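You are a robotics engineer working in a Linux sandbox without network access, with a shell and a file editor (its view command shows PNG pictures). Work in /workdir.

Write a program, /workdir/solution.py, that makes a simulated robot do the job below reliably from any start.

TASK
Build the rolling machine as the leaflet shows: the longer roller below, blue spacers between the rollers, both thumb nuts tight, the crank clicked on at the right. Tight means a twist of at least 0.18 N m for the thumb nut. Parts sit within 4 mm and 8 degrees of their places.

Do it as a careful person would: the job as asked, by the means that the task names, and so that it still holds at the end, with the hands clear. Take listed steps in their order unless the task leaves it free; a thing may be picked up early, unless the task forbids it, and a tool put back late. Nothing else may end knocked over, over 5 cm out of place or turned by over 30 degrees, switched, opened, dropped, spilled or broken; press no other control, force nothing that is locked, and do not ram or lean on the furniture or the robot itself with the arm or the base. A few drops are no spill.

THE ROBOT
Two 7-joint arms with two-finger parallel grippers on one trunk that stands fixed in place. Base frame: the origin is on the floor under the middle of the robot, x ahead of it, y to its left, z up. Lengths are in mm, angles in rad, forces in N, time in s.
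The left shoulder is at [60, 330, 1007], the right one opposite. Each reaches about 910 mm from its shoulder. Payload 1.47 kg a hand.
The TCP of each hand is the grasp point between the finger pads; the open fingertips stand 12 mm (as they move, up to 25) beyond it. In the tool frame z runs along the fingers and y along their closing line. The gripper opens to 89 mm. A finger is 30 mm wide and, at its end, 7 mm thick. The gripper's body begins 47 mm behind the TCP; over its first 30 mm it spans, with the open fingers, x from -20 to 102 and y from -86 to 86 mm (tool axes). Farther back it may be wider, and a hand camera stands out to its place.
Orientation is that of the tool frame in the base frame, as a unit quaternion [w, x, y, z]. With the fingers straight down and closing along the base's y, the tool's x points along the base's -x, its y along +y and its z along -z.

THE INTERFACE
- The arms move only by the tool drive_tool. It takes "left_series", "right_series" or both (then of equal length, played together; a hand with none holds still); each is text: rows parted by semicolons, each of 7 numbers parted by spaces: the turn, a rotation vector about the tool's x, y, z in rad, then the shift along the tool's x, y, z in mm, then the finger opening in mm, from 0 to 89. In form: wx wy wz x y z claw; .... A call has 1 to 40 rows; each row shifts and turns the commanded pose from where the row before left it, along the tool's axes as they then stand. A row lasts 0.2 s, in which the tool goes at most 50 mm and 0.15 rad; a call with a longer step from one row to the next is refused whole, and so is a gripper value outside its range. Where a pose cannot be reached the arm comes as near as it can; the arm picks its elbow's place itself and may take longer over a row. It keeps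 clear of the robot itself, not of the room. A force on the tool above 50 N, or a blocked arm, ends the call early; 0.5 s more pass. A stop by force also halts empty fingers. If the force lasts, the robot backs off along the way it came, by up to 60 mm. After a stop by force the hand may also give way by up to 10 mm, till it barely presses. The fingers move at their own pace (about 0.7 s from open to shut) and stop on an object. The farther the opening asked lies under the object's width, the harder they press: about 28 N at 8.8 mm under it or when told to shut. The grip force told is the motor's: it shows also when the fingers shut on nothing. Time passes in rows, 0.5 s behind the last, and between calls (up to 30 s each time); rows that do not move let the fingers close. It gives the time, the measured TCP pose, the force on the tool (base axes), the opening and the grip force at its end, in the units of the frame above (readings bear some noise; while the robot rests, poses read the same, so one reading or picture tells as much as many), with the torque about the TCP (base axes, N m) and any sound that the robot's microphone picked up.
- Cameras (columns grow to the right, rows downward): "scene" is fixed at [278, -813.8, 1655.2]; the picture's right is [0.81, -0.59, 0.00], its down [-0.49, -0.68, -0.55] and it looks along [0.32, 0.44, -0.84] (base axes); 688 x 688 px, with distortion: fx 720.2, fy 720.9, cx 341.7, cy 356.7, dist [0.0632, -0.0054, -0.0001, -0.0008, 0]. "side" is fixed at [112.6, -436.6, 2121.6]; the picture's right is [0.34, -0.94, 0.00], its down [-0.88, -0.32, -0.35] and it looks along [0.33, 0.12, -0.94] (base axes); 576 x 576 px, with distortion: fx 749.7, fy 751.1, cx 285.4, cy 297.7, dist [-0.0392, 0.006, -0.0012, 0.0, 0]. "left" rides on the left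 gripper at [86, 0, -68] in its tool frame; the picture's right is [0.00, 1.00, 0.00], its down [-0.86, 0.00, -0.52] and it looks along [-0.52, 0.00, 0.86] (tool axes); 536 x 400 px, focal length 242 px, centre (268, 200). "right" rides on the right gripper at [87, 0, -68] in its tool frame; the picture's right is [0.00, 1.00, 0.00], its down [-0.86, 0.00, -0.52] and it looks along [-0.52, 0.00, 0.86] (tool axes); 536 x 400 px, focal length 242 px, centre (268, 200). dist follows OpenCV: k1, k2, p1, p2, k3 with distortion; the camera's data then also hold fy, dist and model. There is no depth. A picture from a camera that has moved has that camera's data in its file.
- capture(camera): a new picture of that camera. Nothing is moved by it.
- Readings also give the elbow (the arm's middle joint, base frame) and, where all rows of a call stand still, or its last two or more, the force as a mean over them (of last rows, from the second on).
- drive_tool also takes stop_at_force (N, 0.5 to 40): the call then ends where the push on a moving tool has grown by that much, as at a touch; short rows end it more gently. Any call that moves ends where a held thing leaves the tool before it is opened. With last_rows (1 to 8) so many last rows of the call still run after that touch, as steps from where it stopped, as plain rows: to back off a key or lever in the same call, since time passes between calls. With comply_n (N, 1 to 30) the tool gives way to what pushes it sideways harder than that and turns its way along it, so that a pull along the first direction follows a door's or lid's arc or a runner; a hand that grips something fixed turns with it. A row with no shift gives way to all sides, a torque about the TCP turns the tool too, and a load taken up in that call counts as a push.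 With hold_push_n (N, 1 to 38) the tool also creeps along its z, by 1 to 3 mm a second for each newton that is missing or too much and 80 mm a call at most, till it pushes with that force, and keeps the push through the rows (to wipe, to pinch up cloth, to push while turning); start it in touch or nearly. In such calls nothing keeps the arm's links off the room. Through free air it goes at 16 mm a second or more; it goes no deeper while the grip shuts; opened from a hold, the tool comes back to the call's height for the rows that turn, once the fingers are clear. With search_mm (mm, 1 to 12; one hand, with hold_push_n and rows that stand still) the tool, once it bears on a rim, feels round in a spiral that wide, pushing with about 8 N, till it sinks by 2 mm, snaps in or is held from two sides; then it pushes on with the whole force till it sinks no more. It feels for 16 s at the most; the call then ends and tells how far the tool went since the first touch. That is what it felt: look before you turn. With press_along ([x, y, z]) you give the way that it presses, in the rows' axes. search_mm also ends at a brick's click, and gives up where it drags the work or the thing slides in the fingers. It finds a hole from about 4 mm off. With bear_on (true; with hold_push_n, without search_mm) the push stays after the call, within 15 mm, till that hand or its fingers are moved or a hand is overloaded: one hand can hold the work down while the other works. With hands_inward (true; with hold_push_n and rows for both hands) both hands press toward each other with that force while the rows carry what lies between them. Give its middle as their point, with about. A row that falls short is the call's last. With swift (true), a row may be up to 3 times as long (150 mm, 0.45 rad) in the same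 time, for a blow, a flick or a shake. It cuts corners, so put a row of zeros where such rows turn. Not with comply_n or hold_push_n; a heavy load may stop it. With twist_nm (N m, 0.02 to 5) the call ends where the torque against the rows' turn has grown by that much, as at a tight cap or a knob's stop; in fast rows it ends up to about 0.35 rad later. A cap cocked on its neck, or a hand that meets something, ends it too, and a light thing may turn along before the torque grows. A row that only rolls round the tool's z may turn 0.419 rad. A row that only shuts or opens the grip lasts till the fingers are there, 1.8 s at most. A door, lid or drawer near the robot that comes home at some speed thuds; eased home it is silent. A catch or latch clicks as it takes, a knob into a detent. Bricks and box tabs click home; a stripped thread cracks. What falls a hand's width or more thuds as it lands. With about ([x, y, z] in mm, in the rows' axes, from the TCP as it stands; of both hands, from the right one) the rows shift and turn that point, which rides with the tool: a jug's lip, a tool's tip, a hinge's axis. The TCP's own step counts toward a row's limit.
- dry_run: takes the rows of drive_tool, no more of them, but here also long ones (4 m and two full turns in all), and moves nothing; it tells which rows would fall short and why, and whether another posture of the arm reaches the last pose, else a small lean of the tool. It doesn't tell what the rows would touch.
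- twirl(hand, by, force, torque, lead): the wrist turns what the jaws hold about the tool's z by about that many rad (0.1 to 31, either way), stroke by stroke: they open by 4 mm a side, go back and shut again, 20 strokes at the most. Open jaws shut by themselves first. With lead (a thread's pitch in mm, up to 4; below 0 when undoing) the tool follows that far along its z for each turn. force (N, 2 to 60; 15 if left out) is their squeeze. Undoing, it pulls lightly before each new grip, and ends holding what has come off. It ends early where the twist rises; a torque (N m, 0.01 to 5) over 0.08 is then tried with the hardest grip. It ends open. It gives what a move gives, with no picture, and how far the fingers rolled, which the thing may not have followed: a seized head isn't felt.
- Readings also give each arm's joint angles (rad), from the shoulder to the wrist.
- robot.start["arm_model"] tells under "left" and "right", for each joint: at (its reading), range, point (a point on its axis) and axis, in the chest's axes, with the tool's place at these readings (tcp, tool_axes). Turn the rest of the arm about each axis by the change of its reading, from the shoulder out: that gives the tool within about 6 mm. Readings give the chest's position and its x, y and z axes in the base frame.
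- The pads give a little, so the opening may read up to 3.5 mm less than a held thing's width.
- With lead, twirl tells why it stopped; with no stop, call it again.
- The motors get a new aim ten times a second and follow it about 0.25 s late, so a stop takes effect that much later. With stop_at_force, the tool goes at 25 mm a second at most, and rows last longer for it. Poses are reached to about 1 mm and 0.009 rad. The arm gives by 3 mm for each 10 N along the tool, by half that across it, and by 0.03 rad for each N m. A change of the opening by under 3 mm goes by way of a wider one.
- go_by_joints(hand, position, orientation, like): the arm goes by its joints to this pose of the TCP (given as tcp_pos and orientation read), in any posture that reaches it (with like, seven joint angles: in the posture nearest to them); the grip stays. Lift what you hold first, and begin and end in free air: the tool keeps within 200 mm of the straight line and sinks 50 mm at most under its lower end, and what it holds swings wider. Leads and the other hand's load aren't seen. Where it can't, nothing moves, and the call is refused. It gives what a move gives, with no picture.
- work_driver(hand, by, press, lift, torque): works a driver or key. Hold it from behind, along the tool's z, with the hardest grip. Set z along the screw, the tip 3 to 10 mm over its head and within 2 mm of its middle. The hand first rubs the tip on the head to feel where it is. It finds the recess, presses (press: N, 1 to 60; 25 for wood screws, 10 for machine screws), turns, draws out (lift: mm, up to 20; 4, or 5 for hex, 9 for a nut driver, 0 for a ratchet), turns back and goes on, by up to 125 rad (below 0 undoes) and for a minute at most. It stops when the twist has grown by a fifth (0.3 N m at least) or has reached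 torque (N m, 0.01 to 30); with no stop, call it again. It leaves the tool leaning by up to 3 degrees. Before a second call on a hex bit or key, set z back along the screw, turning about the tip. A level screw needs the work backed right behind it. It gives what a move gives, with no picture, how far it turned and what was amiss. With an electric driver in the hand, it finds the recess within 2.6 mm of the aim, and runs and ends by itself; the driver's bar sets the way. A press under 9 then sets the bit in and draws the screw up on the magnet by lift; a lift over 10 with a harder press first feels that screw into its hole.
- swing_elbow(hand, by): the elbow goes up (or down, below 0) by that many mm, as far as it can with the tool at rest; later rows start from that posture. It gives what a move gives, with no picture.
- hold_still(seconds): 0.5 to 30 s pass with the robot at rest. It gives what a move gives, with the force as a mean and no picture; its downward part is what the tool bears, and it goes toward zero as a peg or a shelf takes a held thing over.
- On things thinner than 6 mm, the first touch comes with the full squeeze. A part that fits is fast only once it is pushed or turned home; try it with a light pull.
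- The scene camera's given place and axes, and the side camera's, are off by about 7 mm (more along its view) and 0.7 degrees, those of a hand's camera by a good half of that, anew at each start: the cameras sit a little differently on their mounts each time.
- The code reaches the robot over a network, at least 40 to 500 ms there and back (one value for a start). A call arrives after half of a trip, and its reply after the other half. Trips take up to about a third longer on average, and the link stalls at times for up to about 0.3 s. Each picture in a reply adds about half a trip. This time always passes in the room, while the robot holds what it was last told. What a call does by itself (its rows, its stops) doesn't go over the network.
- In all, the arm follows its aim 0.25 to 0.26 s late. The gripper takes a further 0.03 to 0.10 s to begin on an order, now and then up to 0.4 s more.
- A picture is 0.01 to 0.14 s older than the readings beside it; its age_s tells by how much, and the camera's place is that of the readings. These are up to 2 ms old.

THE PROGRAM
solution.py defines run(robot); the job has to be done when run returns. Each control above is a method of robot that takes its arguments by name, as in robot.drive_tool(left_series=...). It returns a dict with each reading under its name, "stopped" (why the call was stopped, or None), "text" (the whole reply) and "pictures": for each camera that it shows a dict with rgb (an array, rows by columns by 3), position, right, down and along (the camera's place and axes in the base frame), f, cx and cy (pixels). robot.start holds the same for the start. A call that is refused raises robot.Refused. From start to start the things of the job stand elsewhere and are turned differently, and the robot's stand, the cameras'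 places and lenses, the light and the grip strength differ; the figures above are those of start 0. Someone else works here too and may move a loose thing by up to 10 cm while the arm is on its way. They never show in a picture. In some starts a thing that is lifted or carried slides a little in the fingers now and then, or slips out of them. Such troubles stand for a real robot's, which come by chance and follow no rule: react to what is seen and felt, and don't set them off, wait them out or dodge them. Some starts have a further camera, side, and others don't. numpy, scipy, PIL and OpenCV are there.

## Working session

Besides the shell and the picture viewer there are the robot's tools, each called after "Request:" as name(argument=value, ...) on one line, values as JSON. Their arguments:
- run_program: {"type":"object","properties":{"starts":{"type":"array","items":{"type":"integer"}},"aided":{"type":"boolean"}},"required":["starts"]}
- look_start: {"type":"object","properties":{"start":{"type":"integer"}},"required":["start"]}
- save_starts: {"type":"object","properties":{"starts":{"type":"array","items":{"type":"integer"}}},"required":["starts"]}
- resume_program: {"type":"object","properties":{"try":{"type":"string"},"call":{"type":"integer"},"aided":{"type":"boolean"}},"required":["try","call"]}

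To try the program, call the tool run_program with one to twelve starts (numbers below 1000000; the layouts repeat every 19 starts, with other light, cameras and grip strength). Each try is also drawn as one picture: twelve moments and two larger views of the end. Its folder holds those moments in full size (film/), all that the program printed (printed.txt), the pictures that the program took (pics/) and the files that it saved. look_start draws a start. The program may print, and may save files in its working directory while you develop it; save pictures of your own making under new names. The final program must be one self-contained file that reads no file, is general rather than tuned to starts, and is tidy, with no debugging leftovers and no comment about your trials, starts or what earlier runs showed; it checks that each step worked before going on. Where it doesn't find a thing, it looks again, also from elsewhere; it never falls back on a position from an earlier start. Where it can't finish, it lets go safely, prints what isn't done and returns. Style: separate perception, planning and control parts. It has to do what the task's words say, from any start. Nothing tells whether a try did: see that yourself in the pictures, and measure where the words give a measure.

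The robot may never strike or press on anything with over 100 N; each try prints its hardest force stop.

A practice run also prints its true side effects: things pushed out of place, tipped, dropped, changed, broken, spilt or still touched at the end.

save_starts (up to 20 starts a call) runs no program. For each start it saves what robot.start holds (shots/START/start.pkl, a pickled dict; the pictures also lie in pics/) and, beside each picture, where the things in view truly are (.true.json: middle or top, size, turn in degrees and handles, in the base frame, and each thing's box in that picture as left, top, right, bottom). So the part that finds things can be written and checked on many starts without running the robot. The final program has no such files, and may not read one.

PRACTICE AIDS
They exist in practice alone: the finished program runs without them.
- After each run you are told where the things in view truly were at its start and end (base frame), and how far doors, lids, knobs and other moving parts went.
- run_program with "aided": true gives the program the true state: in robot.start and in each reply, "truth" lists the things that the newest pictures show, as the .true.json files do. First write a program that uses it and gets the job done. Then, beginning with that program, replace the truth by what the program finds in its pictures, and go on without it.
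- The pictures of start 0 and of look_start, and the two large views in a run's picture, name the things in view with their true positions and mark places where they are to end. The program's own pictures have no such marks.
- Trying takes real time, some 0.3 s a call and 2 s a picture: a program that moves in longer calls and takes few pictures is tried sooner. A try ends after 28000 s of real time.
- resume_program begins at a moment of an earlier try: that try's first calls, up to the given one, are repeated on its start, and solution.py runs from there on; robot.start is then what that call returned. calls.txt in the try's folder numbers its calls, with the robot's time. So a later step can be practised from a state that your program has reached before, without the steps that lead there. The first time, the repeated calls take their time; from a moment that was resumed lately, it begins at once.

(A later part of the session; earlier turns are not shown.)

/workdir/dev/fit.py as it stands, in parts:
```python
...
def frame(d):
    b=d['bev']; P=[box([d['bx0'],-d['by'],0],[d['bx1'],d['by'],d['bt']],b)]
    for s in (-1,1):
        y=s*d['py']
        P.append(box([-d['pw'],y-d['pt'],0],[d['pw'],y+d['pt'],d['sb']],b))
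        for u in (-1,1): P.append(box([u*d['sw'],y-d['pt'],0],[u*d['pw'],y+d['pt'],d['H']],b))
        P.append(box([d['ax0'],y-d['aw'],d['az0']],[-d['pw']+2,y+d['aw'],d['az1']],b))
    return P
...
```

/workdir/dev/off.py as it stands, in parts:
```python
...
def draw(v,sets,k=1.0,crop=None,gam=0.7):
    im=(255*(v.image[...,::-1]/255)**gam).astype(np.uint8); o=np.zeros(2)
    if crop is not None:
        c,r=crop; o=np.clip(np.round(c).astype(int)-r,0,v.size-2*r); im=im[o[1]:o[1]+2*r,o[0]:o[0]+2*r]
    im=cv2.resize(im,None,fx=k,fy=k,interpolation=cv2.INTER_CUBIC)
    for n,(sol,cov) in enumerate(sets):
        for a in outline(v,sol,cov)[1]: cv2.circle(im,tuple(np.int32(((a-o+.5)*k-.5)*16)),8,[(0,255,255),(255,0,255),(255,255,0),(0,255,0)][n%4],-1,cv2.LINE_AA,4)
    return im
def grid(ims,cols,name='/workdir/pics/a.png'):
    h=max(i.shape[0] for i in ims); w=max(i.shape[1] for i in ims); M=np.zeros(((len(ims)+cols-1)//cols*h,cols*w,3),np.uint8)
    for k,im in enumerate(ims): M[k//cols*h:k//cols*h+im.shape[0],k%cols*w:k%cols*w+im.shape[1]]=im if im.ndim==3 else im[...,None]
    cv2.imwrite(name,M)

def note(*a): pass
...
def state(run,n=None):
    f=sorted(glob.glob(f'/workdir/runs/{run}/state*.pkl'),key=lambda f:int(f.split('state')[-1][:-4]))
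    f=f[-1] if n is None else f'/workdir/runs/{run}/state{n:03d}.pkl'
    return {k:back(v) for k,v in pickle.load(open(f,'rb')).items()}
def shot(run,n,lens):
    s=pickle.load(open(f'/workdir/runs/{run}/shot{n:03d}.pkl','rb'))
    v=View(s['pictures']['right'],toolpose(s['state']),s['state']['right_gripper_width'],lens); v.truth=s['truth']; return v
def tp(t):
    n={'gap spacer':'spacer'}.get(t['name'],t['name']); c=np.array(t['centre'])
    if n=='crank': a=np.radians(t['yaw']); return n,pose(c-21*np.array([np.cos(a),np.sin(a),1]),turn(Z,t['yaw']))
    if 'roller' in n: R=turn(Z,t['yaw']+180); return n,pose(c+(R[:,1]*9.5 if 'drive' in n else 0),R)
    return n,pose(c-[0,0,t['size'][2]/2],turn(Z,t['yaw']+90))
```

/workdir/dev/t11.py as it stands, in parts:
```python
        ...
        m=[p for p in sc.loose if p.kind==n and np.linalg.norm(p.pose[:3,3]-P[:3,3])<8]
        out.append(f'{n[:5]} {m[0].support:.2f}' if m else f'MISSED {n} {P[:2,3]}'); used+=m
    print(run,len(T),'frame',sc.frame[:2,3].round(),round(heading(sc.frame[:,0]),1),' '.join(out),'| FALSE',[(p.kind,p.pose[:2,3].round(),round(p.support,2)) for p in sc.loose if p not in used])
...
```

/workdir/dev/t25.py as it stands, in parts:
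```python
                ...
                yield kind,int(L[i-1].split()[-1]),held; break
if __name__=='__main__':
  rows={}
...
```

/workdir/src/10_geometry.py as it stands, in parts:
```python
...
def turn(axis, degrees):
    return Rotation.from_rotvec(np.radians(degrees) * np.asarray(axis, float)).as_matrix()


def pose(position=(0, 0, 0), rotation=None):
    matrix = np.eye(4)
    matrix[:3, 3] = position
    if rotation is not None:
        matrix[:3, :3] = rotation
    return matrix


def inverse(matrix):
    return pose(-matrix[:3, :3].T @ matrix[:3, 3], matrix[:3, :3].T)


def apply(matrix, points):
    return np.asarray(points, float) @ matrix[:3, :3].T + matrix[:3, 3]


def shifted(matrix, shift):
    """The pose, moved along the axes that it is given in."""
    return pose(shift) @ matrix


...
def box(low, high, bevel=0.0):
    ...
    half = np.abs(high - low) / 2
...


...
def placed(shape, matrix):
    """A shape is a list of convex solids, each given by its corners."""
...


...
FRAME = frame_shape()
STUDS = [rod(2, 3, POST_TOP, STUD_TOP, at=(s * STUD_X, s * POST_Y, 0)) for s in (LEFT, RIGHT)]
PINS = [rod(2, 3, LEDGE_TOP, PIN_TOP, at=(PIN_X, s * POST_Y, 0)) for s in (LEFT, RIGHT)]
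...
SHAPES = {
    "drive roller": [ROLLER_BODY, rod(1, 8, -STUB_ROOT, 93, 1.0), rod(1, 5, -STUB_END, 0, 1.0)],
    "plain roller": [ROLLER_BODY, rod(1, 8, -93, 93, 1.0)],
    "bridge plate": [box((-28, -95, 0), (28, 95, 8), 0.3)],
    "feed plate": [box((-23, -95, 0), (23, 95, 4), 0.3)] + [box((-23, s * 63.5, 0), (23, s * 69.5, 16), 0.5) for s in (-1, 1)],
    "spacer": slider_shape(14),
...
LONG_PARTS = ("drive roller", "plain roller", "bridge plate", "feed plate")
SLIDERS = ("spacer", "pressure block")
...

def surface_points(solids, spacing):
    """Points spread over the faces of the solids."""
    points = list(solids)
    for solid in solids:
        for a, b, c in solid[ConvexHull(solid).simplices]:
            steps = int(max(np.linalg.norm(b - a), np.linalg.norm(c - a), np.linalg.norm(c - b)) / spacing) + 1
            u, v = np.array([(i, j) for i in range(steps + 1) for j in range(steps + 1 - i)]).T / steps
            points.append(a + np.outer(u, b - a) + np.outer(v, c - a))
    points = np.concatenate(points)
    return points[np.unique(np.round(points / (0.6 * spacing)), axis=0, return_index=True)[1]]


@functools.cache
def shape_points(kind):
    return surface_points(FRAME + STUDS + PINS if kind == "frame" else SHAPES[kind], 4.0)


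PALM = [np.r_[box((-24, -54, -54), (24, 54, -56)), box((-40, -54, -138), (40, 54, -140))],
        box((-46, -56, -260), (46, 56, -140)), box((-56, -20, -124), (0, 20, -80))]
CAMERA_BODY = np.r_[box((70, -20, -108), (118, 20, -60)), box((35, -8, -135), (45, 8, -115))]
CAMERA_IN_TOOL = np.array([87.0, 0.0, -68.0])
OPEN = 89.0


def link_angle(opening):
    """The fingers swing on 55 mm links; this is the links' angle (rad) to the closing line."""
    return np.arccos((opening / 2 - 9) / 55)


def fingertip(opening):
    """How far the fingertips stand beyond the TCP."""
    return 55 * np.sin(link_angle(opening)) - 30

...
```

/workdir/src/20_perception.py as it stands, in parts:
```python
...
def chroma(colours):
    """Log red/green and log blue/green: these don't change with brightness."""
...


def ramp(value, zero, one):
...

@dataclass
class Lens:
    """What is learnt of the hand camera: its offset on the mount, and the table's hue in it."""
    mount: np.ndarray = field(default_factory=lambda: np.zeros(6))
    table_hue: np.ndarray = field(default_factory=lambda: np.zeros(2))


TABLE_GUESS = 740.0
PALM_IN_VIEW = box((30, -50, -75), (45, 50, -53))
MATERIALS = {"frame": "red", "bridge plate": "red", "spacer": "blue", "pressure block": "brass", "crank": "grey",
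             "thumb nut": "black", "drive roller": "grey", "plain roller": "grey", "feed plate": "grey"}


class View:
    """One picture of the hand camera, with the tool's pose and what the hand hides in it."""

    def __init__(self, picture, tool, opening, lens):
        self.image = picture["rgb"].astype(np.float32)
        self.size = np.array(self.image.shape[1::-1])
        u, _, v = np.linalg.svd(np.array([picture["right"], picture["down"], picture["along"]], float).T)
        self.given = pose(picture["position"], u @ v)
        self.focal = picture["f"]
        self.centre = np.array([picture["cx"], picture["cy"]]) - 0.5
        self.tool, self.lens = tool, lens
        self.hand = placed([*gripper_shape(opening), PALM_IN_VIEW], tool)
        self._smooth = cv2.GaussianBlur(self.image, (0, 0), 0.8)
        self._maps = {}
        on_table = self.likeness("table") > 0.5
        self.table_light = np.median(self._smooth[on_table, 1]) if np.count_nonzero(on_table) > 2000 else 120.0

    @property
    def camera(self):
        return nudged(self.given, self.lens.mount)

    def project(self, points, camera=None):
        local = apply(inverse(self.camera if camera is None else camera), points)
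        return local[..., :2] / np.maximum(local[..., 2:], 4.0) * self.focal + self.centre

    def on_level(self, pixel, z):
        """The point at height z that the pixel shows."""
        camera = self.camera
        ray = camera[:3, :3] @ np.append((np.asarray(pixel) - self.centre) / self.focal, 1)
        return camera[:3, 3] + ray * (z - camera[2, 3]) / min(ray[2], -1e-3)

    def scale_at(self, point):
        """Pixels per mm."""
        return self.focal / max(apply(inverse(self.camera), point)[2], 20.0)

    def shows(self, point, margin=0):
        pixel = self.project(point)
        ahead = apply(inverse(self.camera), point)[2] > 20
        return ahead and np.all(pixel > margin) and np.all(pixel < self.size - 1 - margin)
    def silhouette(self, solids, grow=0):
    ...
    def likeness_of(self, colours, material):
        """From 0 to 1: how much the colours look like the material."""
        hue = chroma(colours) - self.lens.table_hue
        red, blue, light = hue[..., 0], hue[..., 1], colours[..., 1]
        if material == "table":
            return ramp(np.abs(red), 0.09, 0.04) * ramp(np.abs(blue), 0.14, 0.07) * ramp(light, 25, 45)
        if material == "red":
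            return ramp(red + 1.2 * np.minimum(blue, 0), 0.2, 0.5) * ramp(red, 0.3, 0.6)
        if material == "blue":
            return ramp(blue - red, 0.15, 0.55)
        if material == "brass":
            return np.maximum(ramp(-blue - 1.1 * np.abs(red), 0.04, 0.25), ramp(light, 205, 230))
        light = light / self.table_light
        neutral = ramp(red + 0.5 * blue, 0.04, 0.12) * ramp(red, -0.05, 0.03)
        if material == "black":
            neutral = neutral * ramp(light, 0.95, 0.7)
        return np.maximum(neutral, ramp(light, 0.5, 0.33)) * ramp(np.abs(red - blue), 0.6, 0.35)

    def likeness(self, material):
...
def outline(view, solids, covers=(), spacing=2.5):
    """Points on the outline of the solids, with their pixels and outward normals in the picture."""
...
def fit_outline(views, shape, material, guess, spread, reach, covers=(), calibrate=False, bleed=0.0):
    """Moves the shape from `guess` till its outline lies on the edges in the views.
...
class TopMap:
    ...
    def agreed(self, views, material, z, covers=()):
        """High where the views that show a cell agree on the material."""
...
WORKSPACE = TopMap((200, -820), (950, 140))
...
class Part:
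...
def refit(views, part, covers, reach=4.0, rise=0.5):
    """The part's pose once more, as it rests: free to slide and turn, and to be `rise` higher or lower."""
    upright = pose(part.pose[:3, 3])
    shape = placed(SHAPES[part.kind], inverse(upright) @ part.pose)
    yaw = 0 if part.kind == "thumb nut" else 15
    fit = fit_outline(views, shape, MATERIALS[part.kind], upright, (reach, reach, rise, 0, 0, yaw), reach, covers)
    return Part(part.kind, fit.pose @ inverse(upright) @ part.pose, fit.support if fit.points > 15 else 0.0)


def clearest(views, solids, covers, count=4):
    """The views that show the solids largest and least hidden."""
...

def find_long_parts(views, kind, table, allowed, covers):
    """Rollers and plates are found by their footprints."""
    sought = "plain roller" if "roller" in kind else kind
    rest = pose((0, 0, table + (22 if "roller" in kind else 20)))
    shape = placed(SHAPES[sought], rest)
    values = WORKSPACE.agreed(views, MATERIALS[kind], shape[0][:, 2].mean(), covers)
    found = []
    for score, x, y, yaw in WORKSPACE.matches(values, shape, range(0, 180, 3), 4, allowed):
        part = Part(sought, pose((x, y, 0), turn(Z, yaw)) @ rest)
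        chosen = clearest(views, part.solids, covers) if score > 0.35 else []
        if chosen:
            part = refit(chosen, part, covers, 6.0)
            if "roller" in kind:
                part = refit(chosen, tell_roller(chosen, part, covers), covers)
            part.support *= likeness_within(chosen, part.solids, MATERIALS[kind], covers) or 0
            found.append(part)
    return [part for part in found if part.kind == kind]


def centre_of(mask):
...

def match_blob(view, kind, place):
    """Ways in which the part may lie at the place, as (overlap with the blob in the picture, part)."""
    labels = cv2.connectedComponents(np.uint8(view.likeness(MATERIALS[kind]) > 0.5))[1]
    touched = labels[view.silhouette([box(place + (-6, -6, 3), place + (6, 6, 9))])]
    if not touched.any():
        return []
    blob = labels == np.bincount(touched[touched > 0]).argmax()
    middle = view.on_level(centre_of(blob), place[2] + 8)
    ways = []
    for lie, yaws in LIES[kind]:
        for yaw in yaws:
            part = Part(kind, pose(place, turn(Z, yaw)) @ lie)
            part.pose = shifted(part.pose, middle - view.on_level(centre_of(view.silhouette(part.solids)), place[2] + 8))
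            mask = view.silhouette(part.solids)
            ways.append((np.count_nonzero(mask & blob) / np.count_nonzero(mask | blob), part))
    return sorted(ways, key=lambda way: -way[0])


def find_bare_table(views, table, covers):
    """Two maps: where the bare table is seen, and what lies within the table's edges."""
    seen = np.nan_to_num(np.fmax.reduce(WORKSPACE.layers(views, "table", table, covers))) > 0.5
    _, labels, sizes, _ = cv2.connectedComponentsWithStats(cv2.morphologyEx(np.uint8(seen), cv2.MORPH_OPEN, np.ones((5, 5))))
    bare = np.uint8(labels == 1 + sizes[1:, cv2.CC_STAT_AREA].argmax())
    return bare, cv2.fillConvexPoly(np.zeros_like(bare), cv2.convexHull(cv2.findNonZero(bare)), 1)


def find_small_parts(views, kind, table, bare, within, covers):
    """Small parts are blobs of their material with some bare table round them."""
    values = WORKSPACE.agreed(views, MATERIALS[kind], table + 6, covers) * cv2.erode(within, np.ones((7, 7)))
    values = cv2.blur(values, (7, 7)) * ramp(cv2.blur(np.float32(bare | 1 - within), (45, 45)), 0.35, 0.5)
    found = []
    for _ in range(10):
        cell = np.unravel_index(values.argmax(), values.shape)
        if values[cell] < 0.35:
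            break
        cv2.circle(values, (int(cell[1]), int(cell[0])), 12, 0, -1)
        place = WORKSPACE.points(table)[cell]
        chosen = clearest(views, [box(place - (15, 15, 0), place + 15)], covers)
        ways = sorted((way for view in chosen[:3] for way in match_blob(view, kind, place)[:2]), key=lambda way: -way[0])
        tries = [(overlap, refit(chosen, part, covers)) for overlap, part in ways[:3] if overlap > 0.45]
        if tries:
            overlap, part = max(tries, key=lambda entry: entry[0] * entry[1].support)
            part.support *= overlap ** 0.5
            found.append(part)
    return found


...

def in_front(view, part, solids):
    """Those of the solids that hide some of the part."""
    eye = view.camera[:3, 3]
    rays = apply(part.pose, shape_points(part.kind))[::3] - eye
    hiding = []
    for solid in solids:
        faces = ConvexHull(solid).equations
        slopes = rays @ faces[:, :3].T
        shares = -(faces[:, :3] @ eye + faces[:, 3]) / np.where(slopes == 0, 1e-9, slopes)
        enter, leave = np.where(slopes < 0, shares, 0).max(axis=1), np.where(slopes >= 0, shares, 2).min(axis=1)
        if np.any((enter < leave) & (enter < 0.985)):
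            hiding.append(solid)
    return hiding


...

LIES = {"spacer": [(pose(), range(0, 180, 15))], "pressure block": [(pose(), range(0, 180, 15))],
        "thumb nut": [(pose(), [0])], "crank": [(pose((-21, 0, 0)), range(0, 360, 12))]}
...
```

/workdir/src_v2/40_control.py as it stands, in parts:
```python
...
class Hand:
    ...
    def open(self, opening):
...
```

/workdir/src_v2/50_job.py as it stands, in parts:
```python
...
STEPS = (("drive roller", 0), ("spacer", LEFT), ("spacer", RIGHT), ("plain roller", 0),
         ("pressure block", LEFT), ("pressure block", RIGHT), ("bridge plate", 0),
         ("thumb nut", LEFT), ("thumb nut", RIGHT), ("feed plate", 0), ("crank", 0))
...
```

```bash
cd /workdir && python3 - <<'EOF'
p='src/10_geometry.py'; s=open(p).read()
s=s.replace('''def surface_points(solids, spacing):''','''@functools.cache
def lies(kind):
    """The ways in which a small part can rest on the level z = 0, upright first, with the headings that differ."""
    if kind in SLIDERS:
        ways = [(rotation, range(0, 180, 15)) for rotation in (np.eye(3), turn(X, 90), turn(Y, 90))]
    elif kind == "thumb nut":
        ways = [(np.eye(3), [0]), (turn(X, 180), [0]), (turn(X, 90), range(0, 360, 15))]
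    else:
        ways = [(rotation, range(0, 360, 12)) for rotation in (np.eye(3), *(turn(X, s * 90) @ turn(Z, -s * 4) for s in (-1, 1)))]
    return [(resting(kind, rotation), yaws) for rotation, yaws in ways]


def resting(kind, rotation):
    """The pose in which the part, turned like this, rests on the level z = 0 over the origin."""
    corners = np.concatenate(SHAPES[kind]) @ rotation.T
    middle = (corners.min(axis=0) + corners.max(axis=0)) / 2
    return pose((-middle[0], -middle[1], -corners[:, 2].min()), rotation)


def surface_points(solids, spacing):''')
open(p,'w').write(s)

p='src/20_perception.py'; s=open(p).read()
s=s.replace('''    @property
    def middle(self):
        return np.concatenate(self.solids).mean(axis=0)
''','''    @property
    def points(self):
        return apply(self.pose, shape_points(self.kind))

    @property
    def foot(self):
        """The point under the part's middle, on what it rests on."""
        corners = np.concatenate(self.solids)
        return np.r_[(corners.min(axis=0) + corners.max(axis=0))[:2] / 2, corners[:, 2].min()]

    @property
    def upright(self):
        return self.pose[2, 2] > 0.9
''')
s=s.replace('''    upright = pose(part.pose[:3, 3])
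    shape = placed(SHAPES[part.kind], inverse(upright) @ part.pose)
    yaw = 0 if part.kind == "thumb nut" else 15
    fit = fit_outline(views, shape, MATERIALS[part.kind], upright, (reach, reach, rise, 0, 0, yaw), reach, covers)
    return Part(part.kind, fit.pose @ inverse(upright) @ part.pose, fit.support if fit.points > 15 else 0.0)
''','''    foot = pose(part.foot)
    shape = placed(SHAPES[part.kind], inverse(foot) @ part.pose)
    yaw = 0 if part.kind == "thumb nut" and abs(part.pose[2, 2]) > 0.9 else 15
    fit = fit_outline(views, shape, MATERIALS[part.kind], foot, (reach, reach, rise, 0, 0, yaw), reach, covers)
    return Part(part.kind, fit.pose @ inverse(foot) @ part.pose, fit.support if fit.points > 15 else 0.0)
''')
s=s.replace('''def find_long_parts(views, kind, table, allowed, covers):
    """Rollers and plates are found by their footprints."""
    sought = "plain roller" if "roller" in kind else kind
    rest = pose((0, 0, table + (22 if "roller" in kind else 20)))
''','''def find_long_parts(views, kind, level, allowed, covers):
    """Rollers and plates are found by their footprints."""
    sought = "plain roller" if "roller" in kind else kind
    rest = pose((0, 0, level + (14 if "roller" in kind else 0)))
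''')
a=s.index('def match_blob('); b=s.index('def find_bare_table(')
s=s[:a]+'''def blob_at(view, material, place):
    """The patch of the material that the view shows over the place."""
    labels = cv2.connectedComponents(np.uint8(view.likeness(material) > 0.5))[1]
    touched = labels[view.silhouette([box(place + (-6, -6, 3), place + (6, 6, 9))])]
    return labels == (np.bincount(touched[touched > 0]).argmax() if touched.any() else -1)


def agreement(view, part, blob, covers=()):
    """From 0 to 1: how far the part's silhouette and the blob are the same, where nothing hides them."""
    mask, free = view.silhouette(part.solids), ~view.silhouette([*view.hand, *covers])
    return np.count_nonzero(mask & blob & free) / max(np.count_nonzero((mask | blob) & free), 1)


def match_blob(view, blob, kind, place, lie, yaws):
    """The part laid under the blob at each of the headings, as (agreement, part)."""
    middle = view.on_level(centre_of(blob), place[2] + 8)
    for yaw in yaws:
        part = Part(kind, pose(place, turn(Z, yaw)) @ lie)
        part.pose = shifted(part.pose, middle - view.on_level(centre_of(view.silhouette(part.solids)), place[2] + 8))
        yield agreement(view, part, blob), part


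def recognise(views, kind, place, covers, ways, expected=None):
    """The part that best explains what the views show at the place, lying in one of the ways; None if none does."""
    blobs = [(view, blob_at(view, MATERIALS[kind], place)) for view in views]
    blobs = [(view, blob) for view, blob in blobs if blob.any()]
    guesses = [expected] if expected and blobs else []
    for lie, yaws in ways:
        matches = [match for view, blob in blobs[:3] for match in match_blob(view, blob, kind, place, lie, yaws)]
        guesses += [part for value, part in sorted(matches, key=lambda match: -match[0])[:3] if value > 0.4]
    options = []
    for guess in guesses:
        part = refit(views, guess, covers)
        part.support *= np.mean([agreement(view, part, blob, covers) for view, blob in blobs]) ** 0.5
        options.append((part.support + 0.08 * (guess is expected) + 0.03 * part.upright, part))
    return max(options, key=lambda option: option[0], default=(0, None))[1]


'''+s[b:]
a=s.index('def find_small_parts('); b=s.index('def in_front(')
s=s[:a]+'''def find_small_parts(views, kind, level, weights, covers, ways):
    """Small parts are blobs of their material that stand out from what lies round them."""
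    values = WORKSPACE.agreed(views, MATERIALS[kind], level + 6, covers)
    values = (cv2.blur(values, (7, 7)) - 0.7 * cv2.blur(values, (31, 31))) * weights
    found = []
    for _ in range(8):
        cell = np.unravel_index(values.argmax(), values.shape)
        if values[cell] < 0.28:
            break
        cv2.circle(values, (int(cell[1]), int(cell[0])), 12, 0, -1)
        place = WORKSPACE.points(level)[cell]
        found.append(recognise(clearest(views, [box(place - (15, 15, 0), place + 15)], covers), kind, place, covers, ways))
    return [part for part in found if part]


def overlap(part, other):
    """Whether two parts claim the same place."""
    points = part.points[::5] * (1, 1, 0.3)
    return np.mean(KDTree(other.points * (1, 1, 0.3)).query(points)[0] < 5) > 0.25


def fit_held(view, part):
    """The held part (in tool axes) as the view shows it, and how far it has slid across the line of sight."""
    attitude, guess = pose(rotation=part.pose[:3, :3]), view.tool @ pose(part.pose[:3, 3])
    shape = placed(SHAPES[part.kind], attitude)
    points = outline(view, placed(shape, guess), view.hand)[0]

    def slide(fit):
        rows = (view.project(apply(fit.pose @ inverse(guess), points)) - view.project(points))[:, 1]
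        return np.median(np.abs(rows) / [view.scale_at(point) for point in points])

    near, far = (fit_outline([view], shape, MATERIALS[part.kind], guess, spread, reach, bleed=1.0)
                 for spread, reach in (((1.5, 1, 1, 1, 2, 1), 3), ((5, 1, 5, 1, 8, 1), 9)))
    fit = far if far.support > near.support + 0.1 and slide(far) > SLID else near
    note("  in hand", near.points, near.support, inverse(guess) @ near.pose, slide(near), far.support, inverse(guess) @ far.pose, slide(far))
    return Part(part.kind, inverse(view.tool) @ fit.pose @ attitude, fit.support), slide(fit)


'''+s[b:]
s=s.replace("rays = apply(part.pose, shape_points(part.kind))[::3] - eye","rays = part.points[::3] - eye")
s=s.replace('''TABLE_GUESS = 740.0
''','''TABLE_GUESS = 740.0
SLID = 2.2      # a held part that is seen this far from where it was gripped has slid
''')
a=s.index('LIES = {'); b=s.index('@dataclass\nclass Scene')
s=s[:a]+s[b:]
a=s.index('@dataclass\nclass Scene')
s=s[:a]+'''@dataclass
class Scene:
    """What is known of the table and the things on it."""
    frame: np.ndarray
    leaflet: list = field(default_factory=list)
    loose: list = field(default_factory=list)
    built: list = field(default_factory=list)
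    failed: list = field(default_factory=list)      # tool poses at which taking a part went wrong
    room: np.ndarray = None     # for each cell of the workspace: how far it is from the table's edge

    @property
    def table(self):
        return self.frame[2, 3]

    @property
    def machine(self):
        return [*placed(FRAME + STUDS + PINS, self.frame), *(solid for part in self.built for solid in part.solids)]

    def covers(self, level, kind):
        """The solids that may hide a loose part of the kind that rests on the level."""
        long_parts = [] if kind in LONG_PARTS else [part for part in self.loose if part.kind in LONG_PARTS]
        solids = self.machine + self.leaflet + [solid for part in long_parts for solid in part.solids]
        return [solid for solid in solids if solid[:, 2].max() > level + 13]

    def obstacles(self, without=None):
        """Points on all things."""
        points = [part.points for part in self.loose + self.built if part is not without]
        points += [surface_points(self.leaflet, 12.0)] if self.leaflet else []
        return np.concatenate([apply(self.frame, shape_points("frame")), *points])

    def shelves(self, bare, within):
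        """The levels on which a dropped part may have come to rest, each with a map of its extent."""
        yield self.table, within
        yield self.table + 7.5, within * (1 - cv2.erode(bare, np.ones((5, 5))))
        for plate in [part for part in self.loose + self.built if "plate" in part.kind]:
            corners = np.int32(WORKSPACE.cell(plate.solids[0]))[::-1].T
            yield plate.solids[0][:, 2].max(), cv2.fillConvexPoly(np.zeros_like(bare), cv2.convexHull(corners.copy()), 1)

    def add(self, found, least):
        """Takes on the parts that are seen well enough and don't claim another's place, the best seen first."""
        for part in sorted(found, key=lambda part: -part.support):
            if part.support > least and not any(overlap(part, other) for other in self.loose):
                self.loose.append(part)

    def update(self, views, kinds, dropped=None):
        """Finds the loose parts of these kinds anew; one of the kind `dropped` is sought everywhere and any way up."""
        self.loose = []
        bare, within = find_bare_table(views, self.table, self.covers(self.table, None))
        self.room = cv2.distanceTransform(within, cv2.DIST_L2, 3) * WORKSPACE.CELL
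        off_frame = np.any(np.abs(apply(inverse(self.frame), WORKSPACE.points(0))[..., :2]) > (60, 100), axis=-1)
        self.add([part for kind in kinds if kind in LONG_PARTS
                  for rack in [8 if "roller" in kind else 20] + [0] * (kind == dropped)
                  for part in find_long_parts(views, kind, self.table + rack, off_frame & (self.room > 25), self.covers(self.table, kind))], 0.3)
        in_the_open = (self.room > 6) * ramp(cv2.blur(np.float32(bare | 1 - within), (45, 45)), 0.35, 0.5)
        self.add([part for kind in kinds if kind not in LONG_PARTS
                  for part in find_small_parts(views, kind, self.table, in_the_open, self.covers(self.table, kind),
                                               lies(kind)[:3 if kind == dropped else 1])], 0.3)
        if dropped and dropped not in LONG_PARTS:
            self.add([part for level, extent in self.shelves(bare, np.uint8(self.room > 6))
                      for part in find_small_parts(views, dropped, level, extent, self.covers(level, dropped), lies(dropped))], 0.4)


'''
open(p,'w').write(s)
EOF
cat > dev/t29.py <<'EOF'
# set-up finder on stored runs
from off import *
def tall(V): 
    T={}
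    for v in V:
        for t in v.truth or []: T[(t['name'],tuple(np.round(t['centre'],-1)))]=t
    return [t for t in T.values() if {'gap spacer':'spacer'}.get(t['name'],t['name']) in SHAPES]
def report(sc,T):
    out=[];used=[]
    for t in T:
        n={'gap spacer':'spacer'}.get(t['name'],t['name'])
        def mid(p): c=np.concatenate(p.solids); return (c.min(0)+c.max(0))/2
        m=[p for p in sc.loose if p.kind==n and np.linalg.norm(mid(p)-t['centre'])<9]
        if any(p.kind==n and np.linalg.norm(mid(p)-t['centre'])<12 for p in sc.built): continue
        out.append(f'{n[:5]} {m[0].support:.2f}'+('' if m[0].upright and t['tilt']<5 and t['foot_top_z'][0]<742 or n in LONG_PARTS else f' [up {m[0].pose[2,:3].round()} z{m[0].foot[2]:.0f} true t{t["tilt"]} z{t["foot_top_z"][0]}]') if m else f'MISSED {n} {t["centre"]} t{t["tilt"]}'); used+=m
    return ' '.join(out)+' | FALSE '+str([(p.kind,p.foot.round().tolist(),round(p.support,2)) for p in sc.loose if p not in used])
def scene_of(st):
    sc=st['scene']; sc.__dict__.setdefault('failed',[]); return sc
if __name__=='__main__':
  for run in sys.argv[1:]:
    st=state(run,min(int(f.split('state')[-1][:-4]) for f in glob.glob(f'/workdir/runs/{run}/state*.pkl'))); sc=scene_of(st); V=[shot(run,n,st['lens']) for n in range(15)]
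    t0=time.time(); sc.update(V[:2]+V[8:15]+V[2:4],SHAPES)
    print(run,round(time.time()-t0),report(sc,tall(V)),flush=True)
EOF
cd dev && (python3 t29.py $(cd ../runs; ls -d 011_* | head -6) > /tmp/a.txt & python3 t29.py $(cd ../runs; ls -d 011_* | tail -6) > /tmp/b.txt; wait; cat /tmp/a.txt /tmp/b.txt)
```

```text
011_start10 35 drive 0.65 plain 0.57 bridg 0.75 feed  0.59 space 0.90 press 0.79 space 0.85 press 0.75 crank 0.64 thumb 0.55 thumb 0.62 | FALSE []
011_start11 32 drive 0.66 plain 0.49 bridg 0.88 feed  0.73 space 0.90 press 0.76 space 0.88 press 0.75 crank 0.70 thumb 0.70 thumb 0.79 | FALSE []
011_start12 28 drive 0.62 plain 0.45 bridg 0.89 feed  0.82 space 0.85 press 0.77 space 0.85 press 0.79 crank 0.67 thumb 0.75 thumb 0.66 | FALSE []
011_start13 27 drive 0.61 plain 0.51 bridg 0.84 feed  0.76 space 0.84 press 0.81 space 0.86 press 0.72 crank 0.67 thumb 0.71 thumb 0.63 | FALSE []
011_start14 28 drive 0.52 plain 0.42 bridg 0.79 feed  0.86 space 0.87 press 0.79 space 0.93 press 0.80 crank 0.68 thumb 0.71 thumb 0.75 | FALSE []
011_start15 24 drive 0.65 plain 0.52 bridg 0.44 feed  0.66 space 0.84 press 0.56 space 0.91 press 0.54 crank 0.63 thumb 0.73 thumb 0.62 | FALSE []
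011_start16 36 drive 0.59 plain 0.46 bridg 0.70 feed  0.70 space 0.88 press 0.76 space 0.86 press 0.77 crank 0.72 thumb 0.86 thumb 0.75 | FALSE []
011_start17 35 drive 0.62 plain 0.53 bridg 0.76 feed  0.67 space 0.87 press 0.77 space 0.88 press 0.65 crank 0.64 thumb 0.62 thumb 0.77 | FALSE []
011_start18 30 drive 0.58 plain 0.51 bridg 0.72 feed  0.83 space 0.89 press 0.81 space 0.88 press 0.75 crank 0.63 thumb 0.68 thumb 0.67 | FALSE []
011_start7 29 drive 0.66 plain 0.51 bridg 0.78 feed  0.76 space 0.87 press 0.66 space 0.88 press 0.74 crank 0.68 thumb 0.84 thumb 0.59 | FALSE []
011_start8 28 drive 0.68 plain 0.43 bridg 0.91 feed  0.76 space 0.88 press 0.79 space 0.85 press 0.75 crank 0.65 thumb 0.75 thumb 0.60 | FALSE []
011_start9 24 drive 0.63 plain 0.44 bridg 0.86 feed  0.74 space 0.90 press 0.75 space 0.86 press 0.78 crank 0.64 thumb 0.67 thumb 0.72 | FALSE []
```

```bash
cd /workdir && for r in 10 16 17; do echo == $r; grep -E "SHOT|MISHAP|survey|STEP|MARK" runs/011_start$r/log.txt | awk '/SHOT/{printf "%s ",$3; next}{print ""; print substr($0,1,90)}' | grep -v '^$' | tail -32; done
```

```text
== 10
0 1 2 3 4 5 6 7 8 9 10 11 12 13 14 
MARK 31
STEP (drive roller 0)
15 16 17 18 
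MARK 55
STEP (spacer 1)
19 20 
MISHAP spacer 1 it slipped out of the fingers
21 22 23 24 25 26 27 
survey ((spacer <[ 464.9 -652.2  740.1] [  0.    0.  158.1]> 0.89) (pressure block <[ 351.
28 29 
MISHAP spacer 1 it slipped out of the fingers
30 31 32 33 34 35 36 
survey ((spacer <[ 463.6 -653.2  740.1] [  0.    0.  158.8]> 0.86) (pressure block <[ 351.
37 38 39 40 
MARK 139
STEP (spacer -1)
MISHAP spacer -1 none is found that can be taken
41 42 43 44 45 46 47 
survey ((pressure block <[ 351.1 -300.3  740.3] [  0.   0. 111.]> 0.81) (pressure block <[
MISHAP spacer -1 none is found that can be taken
48 49 50 51 52 53 54 
survey ((pressure block <[ 351.1 -300.5  740.2] [  0.    0.  110.6]> 0.78) (pressure block
MISHAP spacer -1 none is found that can be taken
55 56 57 58 59 60 61 
survey ((pressure block <[ 351.  -300.1  740.2] [  0.    0.  110.7]> 0.83) (bridge plate <
MISHAP spacer -1 none is found that can be taken
62 63 64 65 66 67 68 
survey ((bridge plate <[ 508.4 -114.2  760.6] [0.  0.  8.1]> 0.87) (pressure block <[ 351.
== 16
0 1 2 3 4 5 6 7 8 9 10 11 12 13 14 
MARK 31
STEP (drive roller 0)
15 16 17 18 
MARK 56
STEP (spacer 1)
19 20 
MISHAP spacer 1 it slipped out of the fingers
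21 22 23 24 25 26 27 
survey ((spacer <[ 449.9 -414.6  739.2] [ 0.   0.  19.1]> 0.85) (thumb nut <[ 335.5 -557. 
28 29 30 31 
MISHAP spacer 1 it isn't seen in its place
32 33 34 35 36 37 38 
survey ((feed plate <[617.3 -66.5 759.3] [  0.    0.  173.1]> 0.84) (thumb nut <[ 335.7 -5
39 40 41 42 43 
MISHAP spacer 1 it doesn't go in
44 45 46 47 48 49 50 51 
survey ((thumb nut <[ 335.8 -557.2  740.2] [0. 0. 0.]> 0.89) (feed plate <[617.6 -67.  759
52 53 
MISHAP spacer 1 it slipped out of the fingers
54 55 56 57 58 59 60 
survey ((feed plate <[617.2 -66.8 759.5] [  0.   0. 173.]> 0.84) (pressure block <[ 342.2 
== 17
15 16 17 18 
MARK 55
STEP (spacer 1)
19 20 21 22 
MARK 82
STEP (spacer -1)
23 24 
MISHAP spacer -1 it isn't where it was
25 26 27 28 29 30 31 
survey ((spacer <[ 609.8 -528.1  740.5] [ 0.   0.  41.4]> 0.90) (pressure block <[ 408.8 -
32 33 34 35 
MARK 133
STEP (plain roller 0)
36 37 38 39 
MARK 156
STEP (pressure block 1)
40 41 42 43 
MARK 183
STEP (pressure block -1)
44 45 
MISHAP pressure block -1 it slipped out of the fingers
46 47 48 49 50 51 52 
survey ((thumb nut <[ 428.5 -581.9  740.8] [0. 0. 0.]> 0.80) (bridge plate <[563.  -79.2 7
MISHAP pressure block -1 none is found that can be taken
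53 54 55 56 57 58 59 
survey ((thumb nut <[ 428.7 -581.7  740.9] [0. 0. 0.]> 0.78) (bridge plate <[563.  -79.3 7
MISHAP pressure block -1 none is found that can be taken
60 61 62 63 64 65 66 
survey ((bridge plate <[563.  -79.2 760.5] [  0.   0. 170.]> 0.82) (thumb nut <[ 428.6 -58
MISHAP pressure block -1 none is found that can be taken
67 68 69 70 71 72 73 
survey ((bridge plate <[563.1 -79.5 760.5] [  0.    0.  170.1]> 0.84) (thumb nut <[ 428.7 
```

```bash
cd /workdir/dev && cat > t30.py <<'EOF'
from t29 import *
for a in sys.argv[1:]:
    run,n0,kind=a.split(':'); n0=int(n0); kind=kind.replace('_',' ')
    st=state(run); sc=scene_of(st); V=[shot(run,n,st['lens']) for n in range(n0,n0+7)]
    t0=time.time(); sc.update(V,{k for k,_ in STEPS[len(sc.built):]},kind)
    print(a,round(time.time()-t0),report(sc,tall(V)),flush=True)
EOF
(python3 t30.py 011_start16:21:spacer 011_start16:32:spacer 011_start16:54:spacer 011_start17:46:thumb_nut 011_start10:21:spacer > /tmp/a.txt & python3 t30.py 011_start17:46:pressure_block 011_start17:53:pressure_block 011_start17:46:crank 011_start16:21:pressure_block 011_start10:41:spacer > /tmp/b.txt; wait; cat /tmp/a.txt /tmp/b.txt)
```

```text
011_start16:21:spacer 33 plain 0.43 bridg 0.68 feed  0.81 space 0.85 [up [0. 1. 0.] z740 true t90 z740.0] press 0.73 space 0.82 press 0.68 crank 0.63 thumb 0.81 thumb 0.73 | FALSE []
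011_start16:32:spacer 31 plain 0.39 bridg 0.68 feed  0.84 space 0.88 [up [0. 1. 0.] z740 true t90 z740.0] press 0.78 space 0.72 [up [0. 0. 1.] z747 true t0 z748.0] press 0.66 crank 0.76 thumb 0.78 thumb 0.69 | FALSE []
011_start16:54:spacer 28 plain 0.39 bridg 0.67 feed  0.84 space 0.87 [up [0. 1. 0.] z740 true t90 z740.0] press 0.75 space 0.70 [up [0. 0. 1.] z747 true t0 z748.0] press 0.62 crank 0.77 thumb 0.74 thumb 0.71 | FALSE []
011_start17:46:thumb_nut 42 bridg 0.79 feed  0.63 MISSED pressure block [649.0, -329.0, 757.0] t0 crank 0.64 thumb 0.62 thumb 0.79 | FALSE []
011_start10:21:spacer 27 plain 0.55 bridg 0.72 feed  0.58 MISSED spacer [260.0, -304.0, 7.0] t180 press 0.79 space 0.89 press 0.74 crank 0.60 thumb 0.60 thumb 0.60 | FALSE []
011_start17:46:pressure_block 21 bridg 0.79 feed  0.63 press 0.50 [up [0. 0. 1.] z748 true t0 z748.0] crank 0.64 thumb 0.62 thumb 0.79 | FALSE []
011_start17:53:pressure_block 14 bridg 0.77 feed  0.62 MISSED pressure block [649.0, -329.0, 757.0] t0 crank 0.64 thumb 0.60 thumb 0.76 | FALSE []
011_start17:46:crank 56 bridg 0.79 feed  0.63 MISSED pressure block [649.0, -329.0, 757.0] t0 crank 0.64 thumb 0.62 thumb 0.79 | FALSE []
011_start16:21:pressure_block 38 plain 0.43 bridg 0.68 feed  0.81 space 0.70 [up [0. 0. 1.] z740 true t90 z740.0] press 0.73 space 0.82 press 0.68 crank 0.63 thumb 0.81 thumb 0.73 | FALSE []
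011_start10:41:spacer 20 plain 0.55 bridg 0.78 feed  0.57 MISSED spacer [260.0, -304.0, 7.0] t180 press 0.78 press 0.77 crank 0.65 thumb 0.59 thumb 0.60 | FALSE []
```

```bash
cd /workdir/dev && cat > t31.py <<'EOF'
from t29 import *
run='011_start17'; st=state(run); sc=scene_of(st); V=[shot(run,n,st['lens']) for n in range(46,60)]
t=[t for t in tall(V) if t['name']=='pressure block' and t['foot_top_z'][0]<750][0]; n,P=tp(t); part=Part(n,P); print(t, apply(inverse(sc.frame),t['centre']))
ims=[]
for v in V:
    if v.shows(part.foot,30):
        c=v.project(part.foot+(0,0,9)); a=draw(v,[],4,(c,25)); o=np.clip(np.round(c).astype(int)-25,0,v.size-50)
        l=cv2.resize(np.uint8(255*v.likeness('brass')[o[1]:o[1]+50,o[0]:o[0]+50]),None,fx=4,fy=4,interpolation=0)
        ims.append(np.vstack([a,np.dstack([l]*3)]))
grid(ims,7)
cov=sc.covers(747.5,n)
for W in (V[:7],V[7:]):
    vals=WORKSPACE.agreed(W,'brass',753.5,cov); vals=cv2.blur(vals,(7,7))-0.7*cv2.blur(vals,(31,31)); print(vals[WORKSPACE.cell(part.foot)])
    ch=clearest(W,[box(part.foot-(15,15,0),part.foot+15)],cov); r=recognise(ch,n,part.foot,cov,lies(n)); print([W.index(v) for v in ch],r and r.support)
EOF
python3 t31.py
```

```text
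{'name': 'pressure block', 'centre': [649.0, -329.0, 757.0], 'size': [14.0, 24.0, 18.0], 'yaw': -109.0, 'tilt': 0, 'foot_top_z': [748.0, 766.0]} [ 37.77 -28.32  16.5 ]
0.6323343
[6, 1, 5] 0.4846776624831137
0.55996764
[6, 5, 1] 0.21558120790849875
```

View /workdir/pics/a.png

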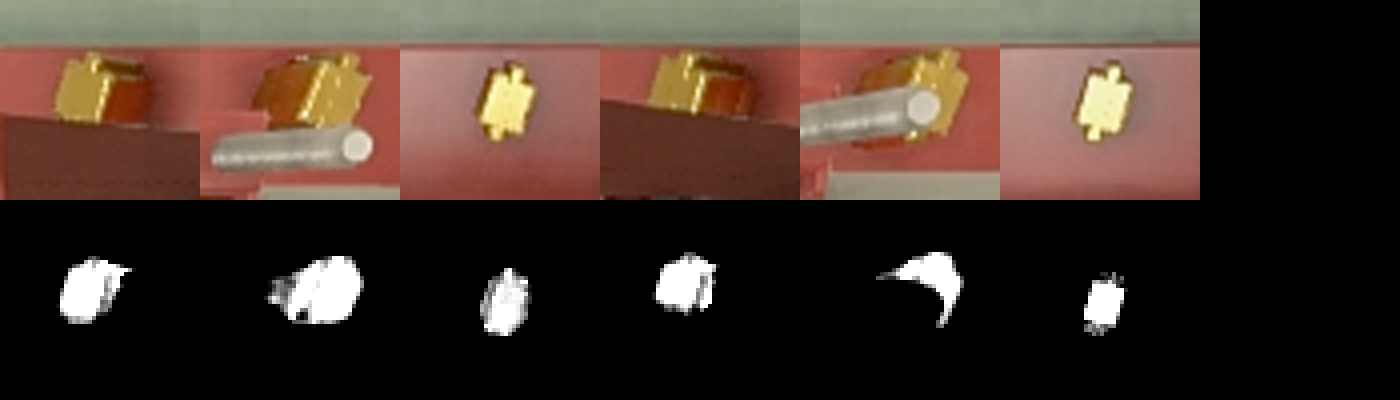

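```bash
cd /workdir/dev && cat > t32.py <<'EOF'
from t29 import *
run='011_start17'; st=state(run); sc=scene_of(st); lens=st['lens']
t=[t for t in tall([shot(run,52,lens),shot(run,47,lens)]) if t['name']=='pressure block' and t['foot_top_z'][0]<750][0]; n,P=tp(t); part=Part(n,P)
for k in (47,51,54):
    v=shot(run,k,lens); m=v.silhouette(part.solids)&(v.likeness('brass')<0.3)&~v.silhouette(sc.machine[1:],1)
    h=chroma(v._smooth[m])-lens.table_hue; print(k,m.sum(),np.percentile(h[:,0],[10,50,90]),np.percentile(h[:,1],[10,50,90]))
ims=[]
for run,k in (('011_start17',47),('011_start17',51),('011_start8',12),('011_start12',13),('011_start14',12),('011_start10',13)):
    lens=state(run)['lens']; v=shot(run,k,lens); h=chroma(v._smooth)-lens.table_hue; red,blue=h[...,0],h[...,1]
    e=ramp(-blue,0.5,0.7)*ramp(red,0.5,0.7)
    im=draw(v,[]); im[...,0]=np.maximum(im[...,0],np.uint8(255*e)); im[...,1]=np.maximum(im[...,1],np.uint8(255*v.likeness('brass'))); ims.append(im)
grid(ims,3)
EOF
python3 t32.py
```

```text
47 150 [0.53 1.27 1.43] [-1.28 -0.81 -0.42]
51 114 [0.49 0.97 1.04] [-1.14 -0.65 -0.39]
54 150 [0.56 1.15 1.39] [-1.2  -0.78 -0.45]
```

View /workdir/pics/a.png

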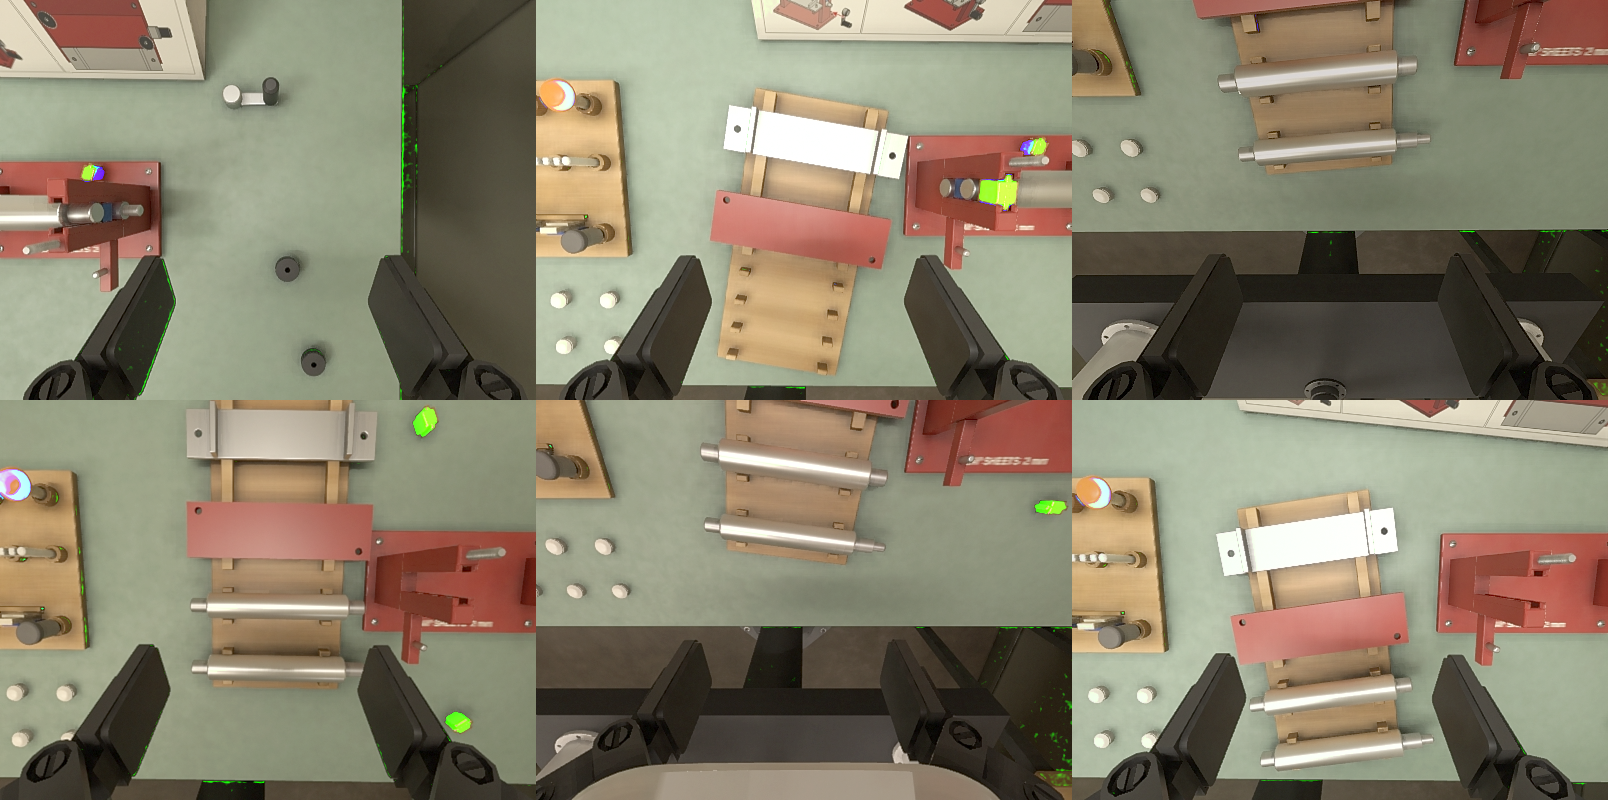

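```bash
cd /workdir && python3 - <<'EOF'
p='src/20_perception.py'; s=open(p).read()
s=s.replace('''            return np.maximum(ramp(-blue - 1.1 * np.abs(red), 0.04, 0.25), ramp(light, 205, 230))
''','''            glaring, mirroring_red = ramp(light, 205, 230), ramp(-blue, 0.5, 0.7) * ramp(red, 0.5, 0.7)
            return np.maximum.reduce([ramp(-blue - 1.1 * np.abs(red), 0.04, 0.25), glaring, mirroring_red])
''')
open(p,'w').write(s)
EOF
cd dev && cat > t33.py <<'EOF'
from t29 import *
for run in sys.argv[1:]:
    st=state(run,31 if 0 else min(int(f.split('state')[-1][:-4]) for f in glob.glob(f'/workdir/runs/{run}/state*.pkl'))); sc=scene_of(st); V=[shot(run,n,st['lens']) for n in range(2,15)]
    bare,within=find_bare_table(V,sc.table,sc.covers(sc.table,None)); out=[]; t0=time.time()
    for kind in ('spacer','pressure block','thumb nut','crank'):
        F=[part for level, extent in sc.shelves(bare, np.uint8(sc.room > 6)) for part in find_small_parts(V, kind, level, extent, sc.covers(level, kind), lies(kind))]
        out+=[(kind[:5],(p.foot-sc.frame[:3,3]).round().astype(int).tolist(),round(float(p.support),2)) for p in F if p.support>0.15 and not any(overlap(p,o) for o in sc.loose)]
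    print(run,round(time.time()-t0),out,flush=True)
EOF
(python3 t33.py $(cd ../runs; ls -d 011_* | head -6) > /tmp/a.txt 2>&1 &) ; (python3 t33.py $(cd ../runs; ls -d 011_* | tail -6) > /tmp/b.txt 2>&1 &); sleep 1
```

```text
(no output)
```

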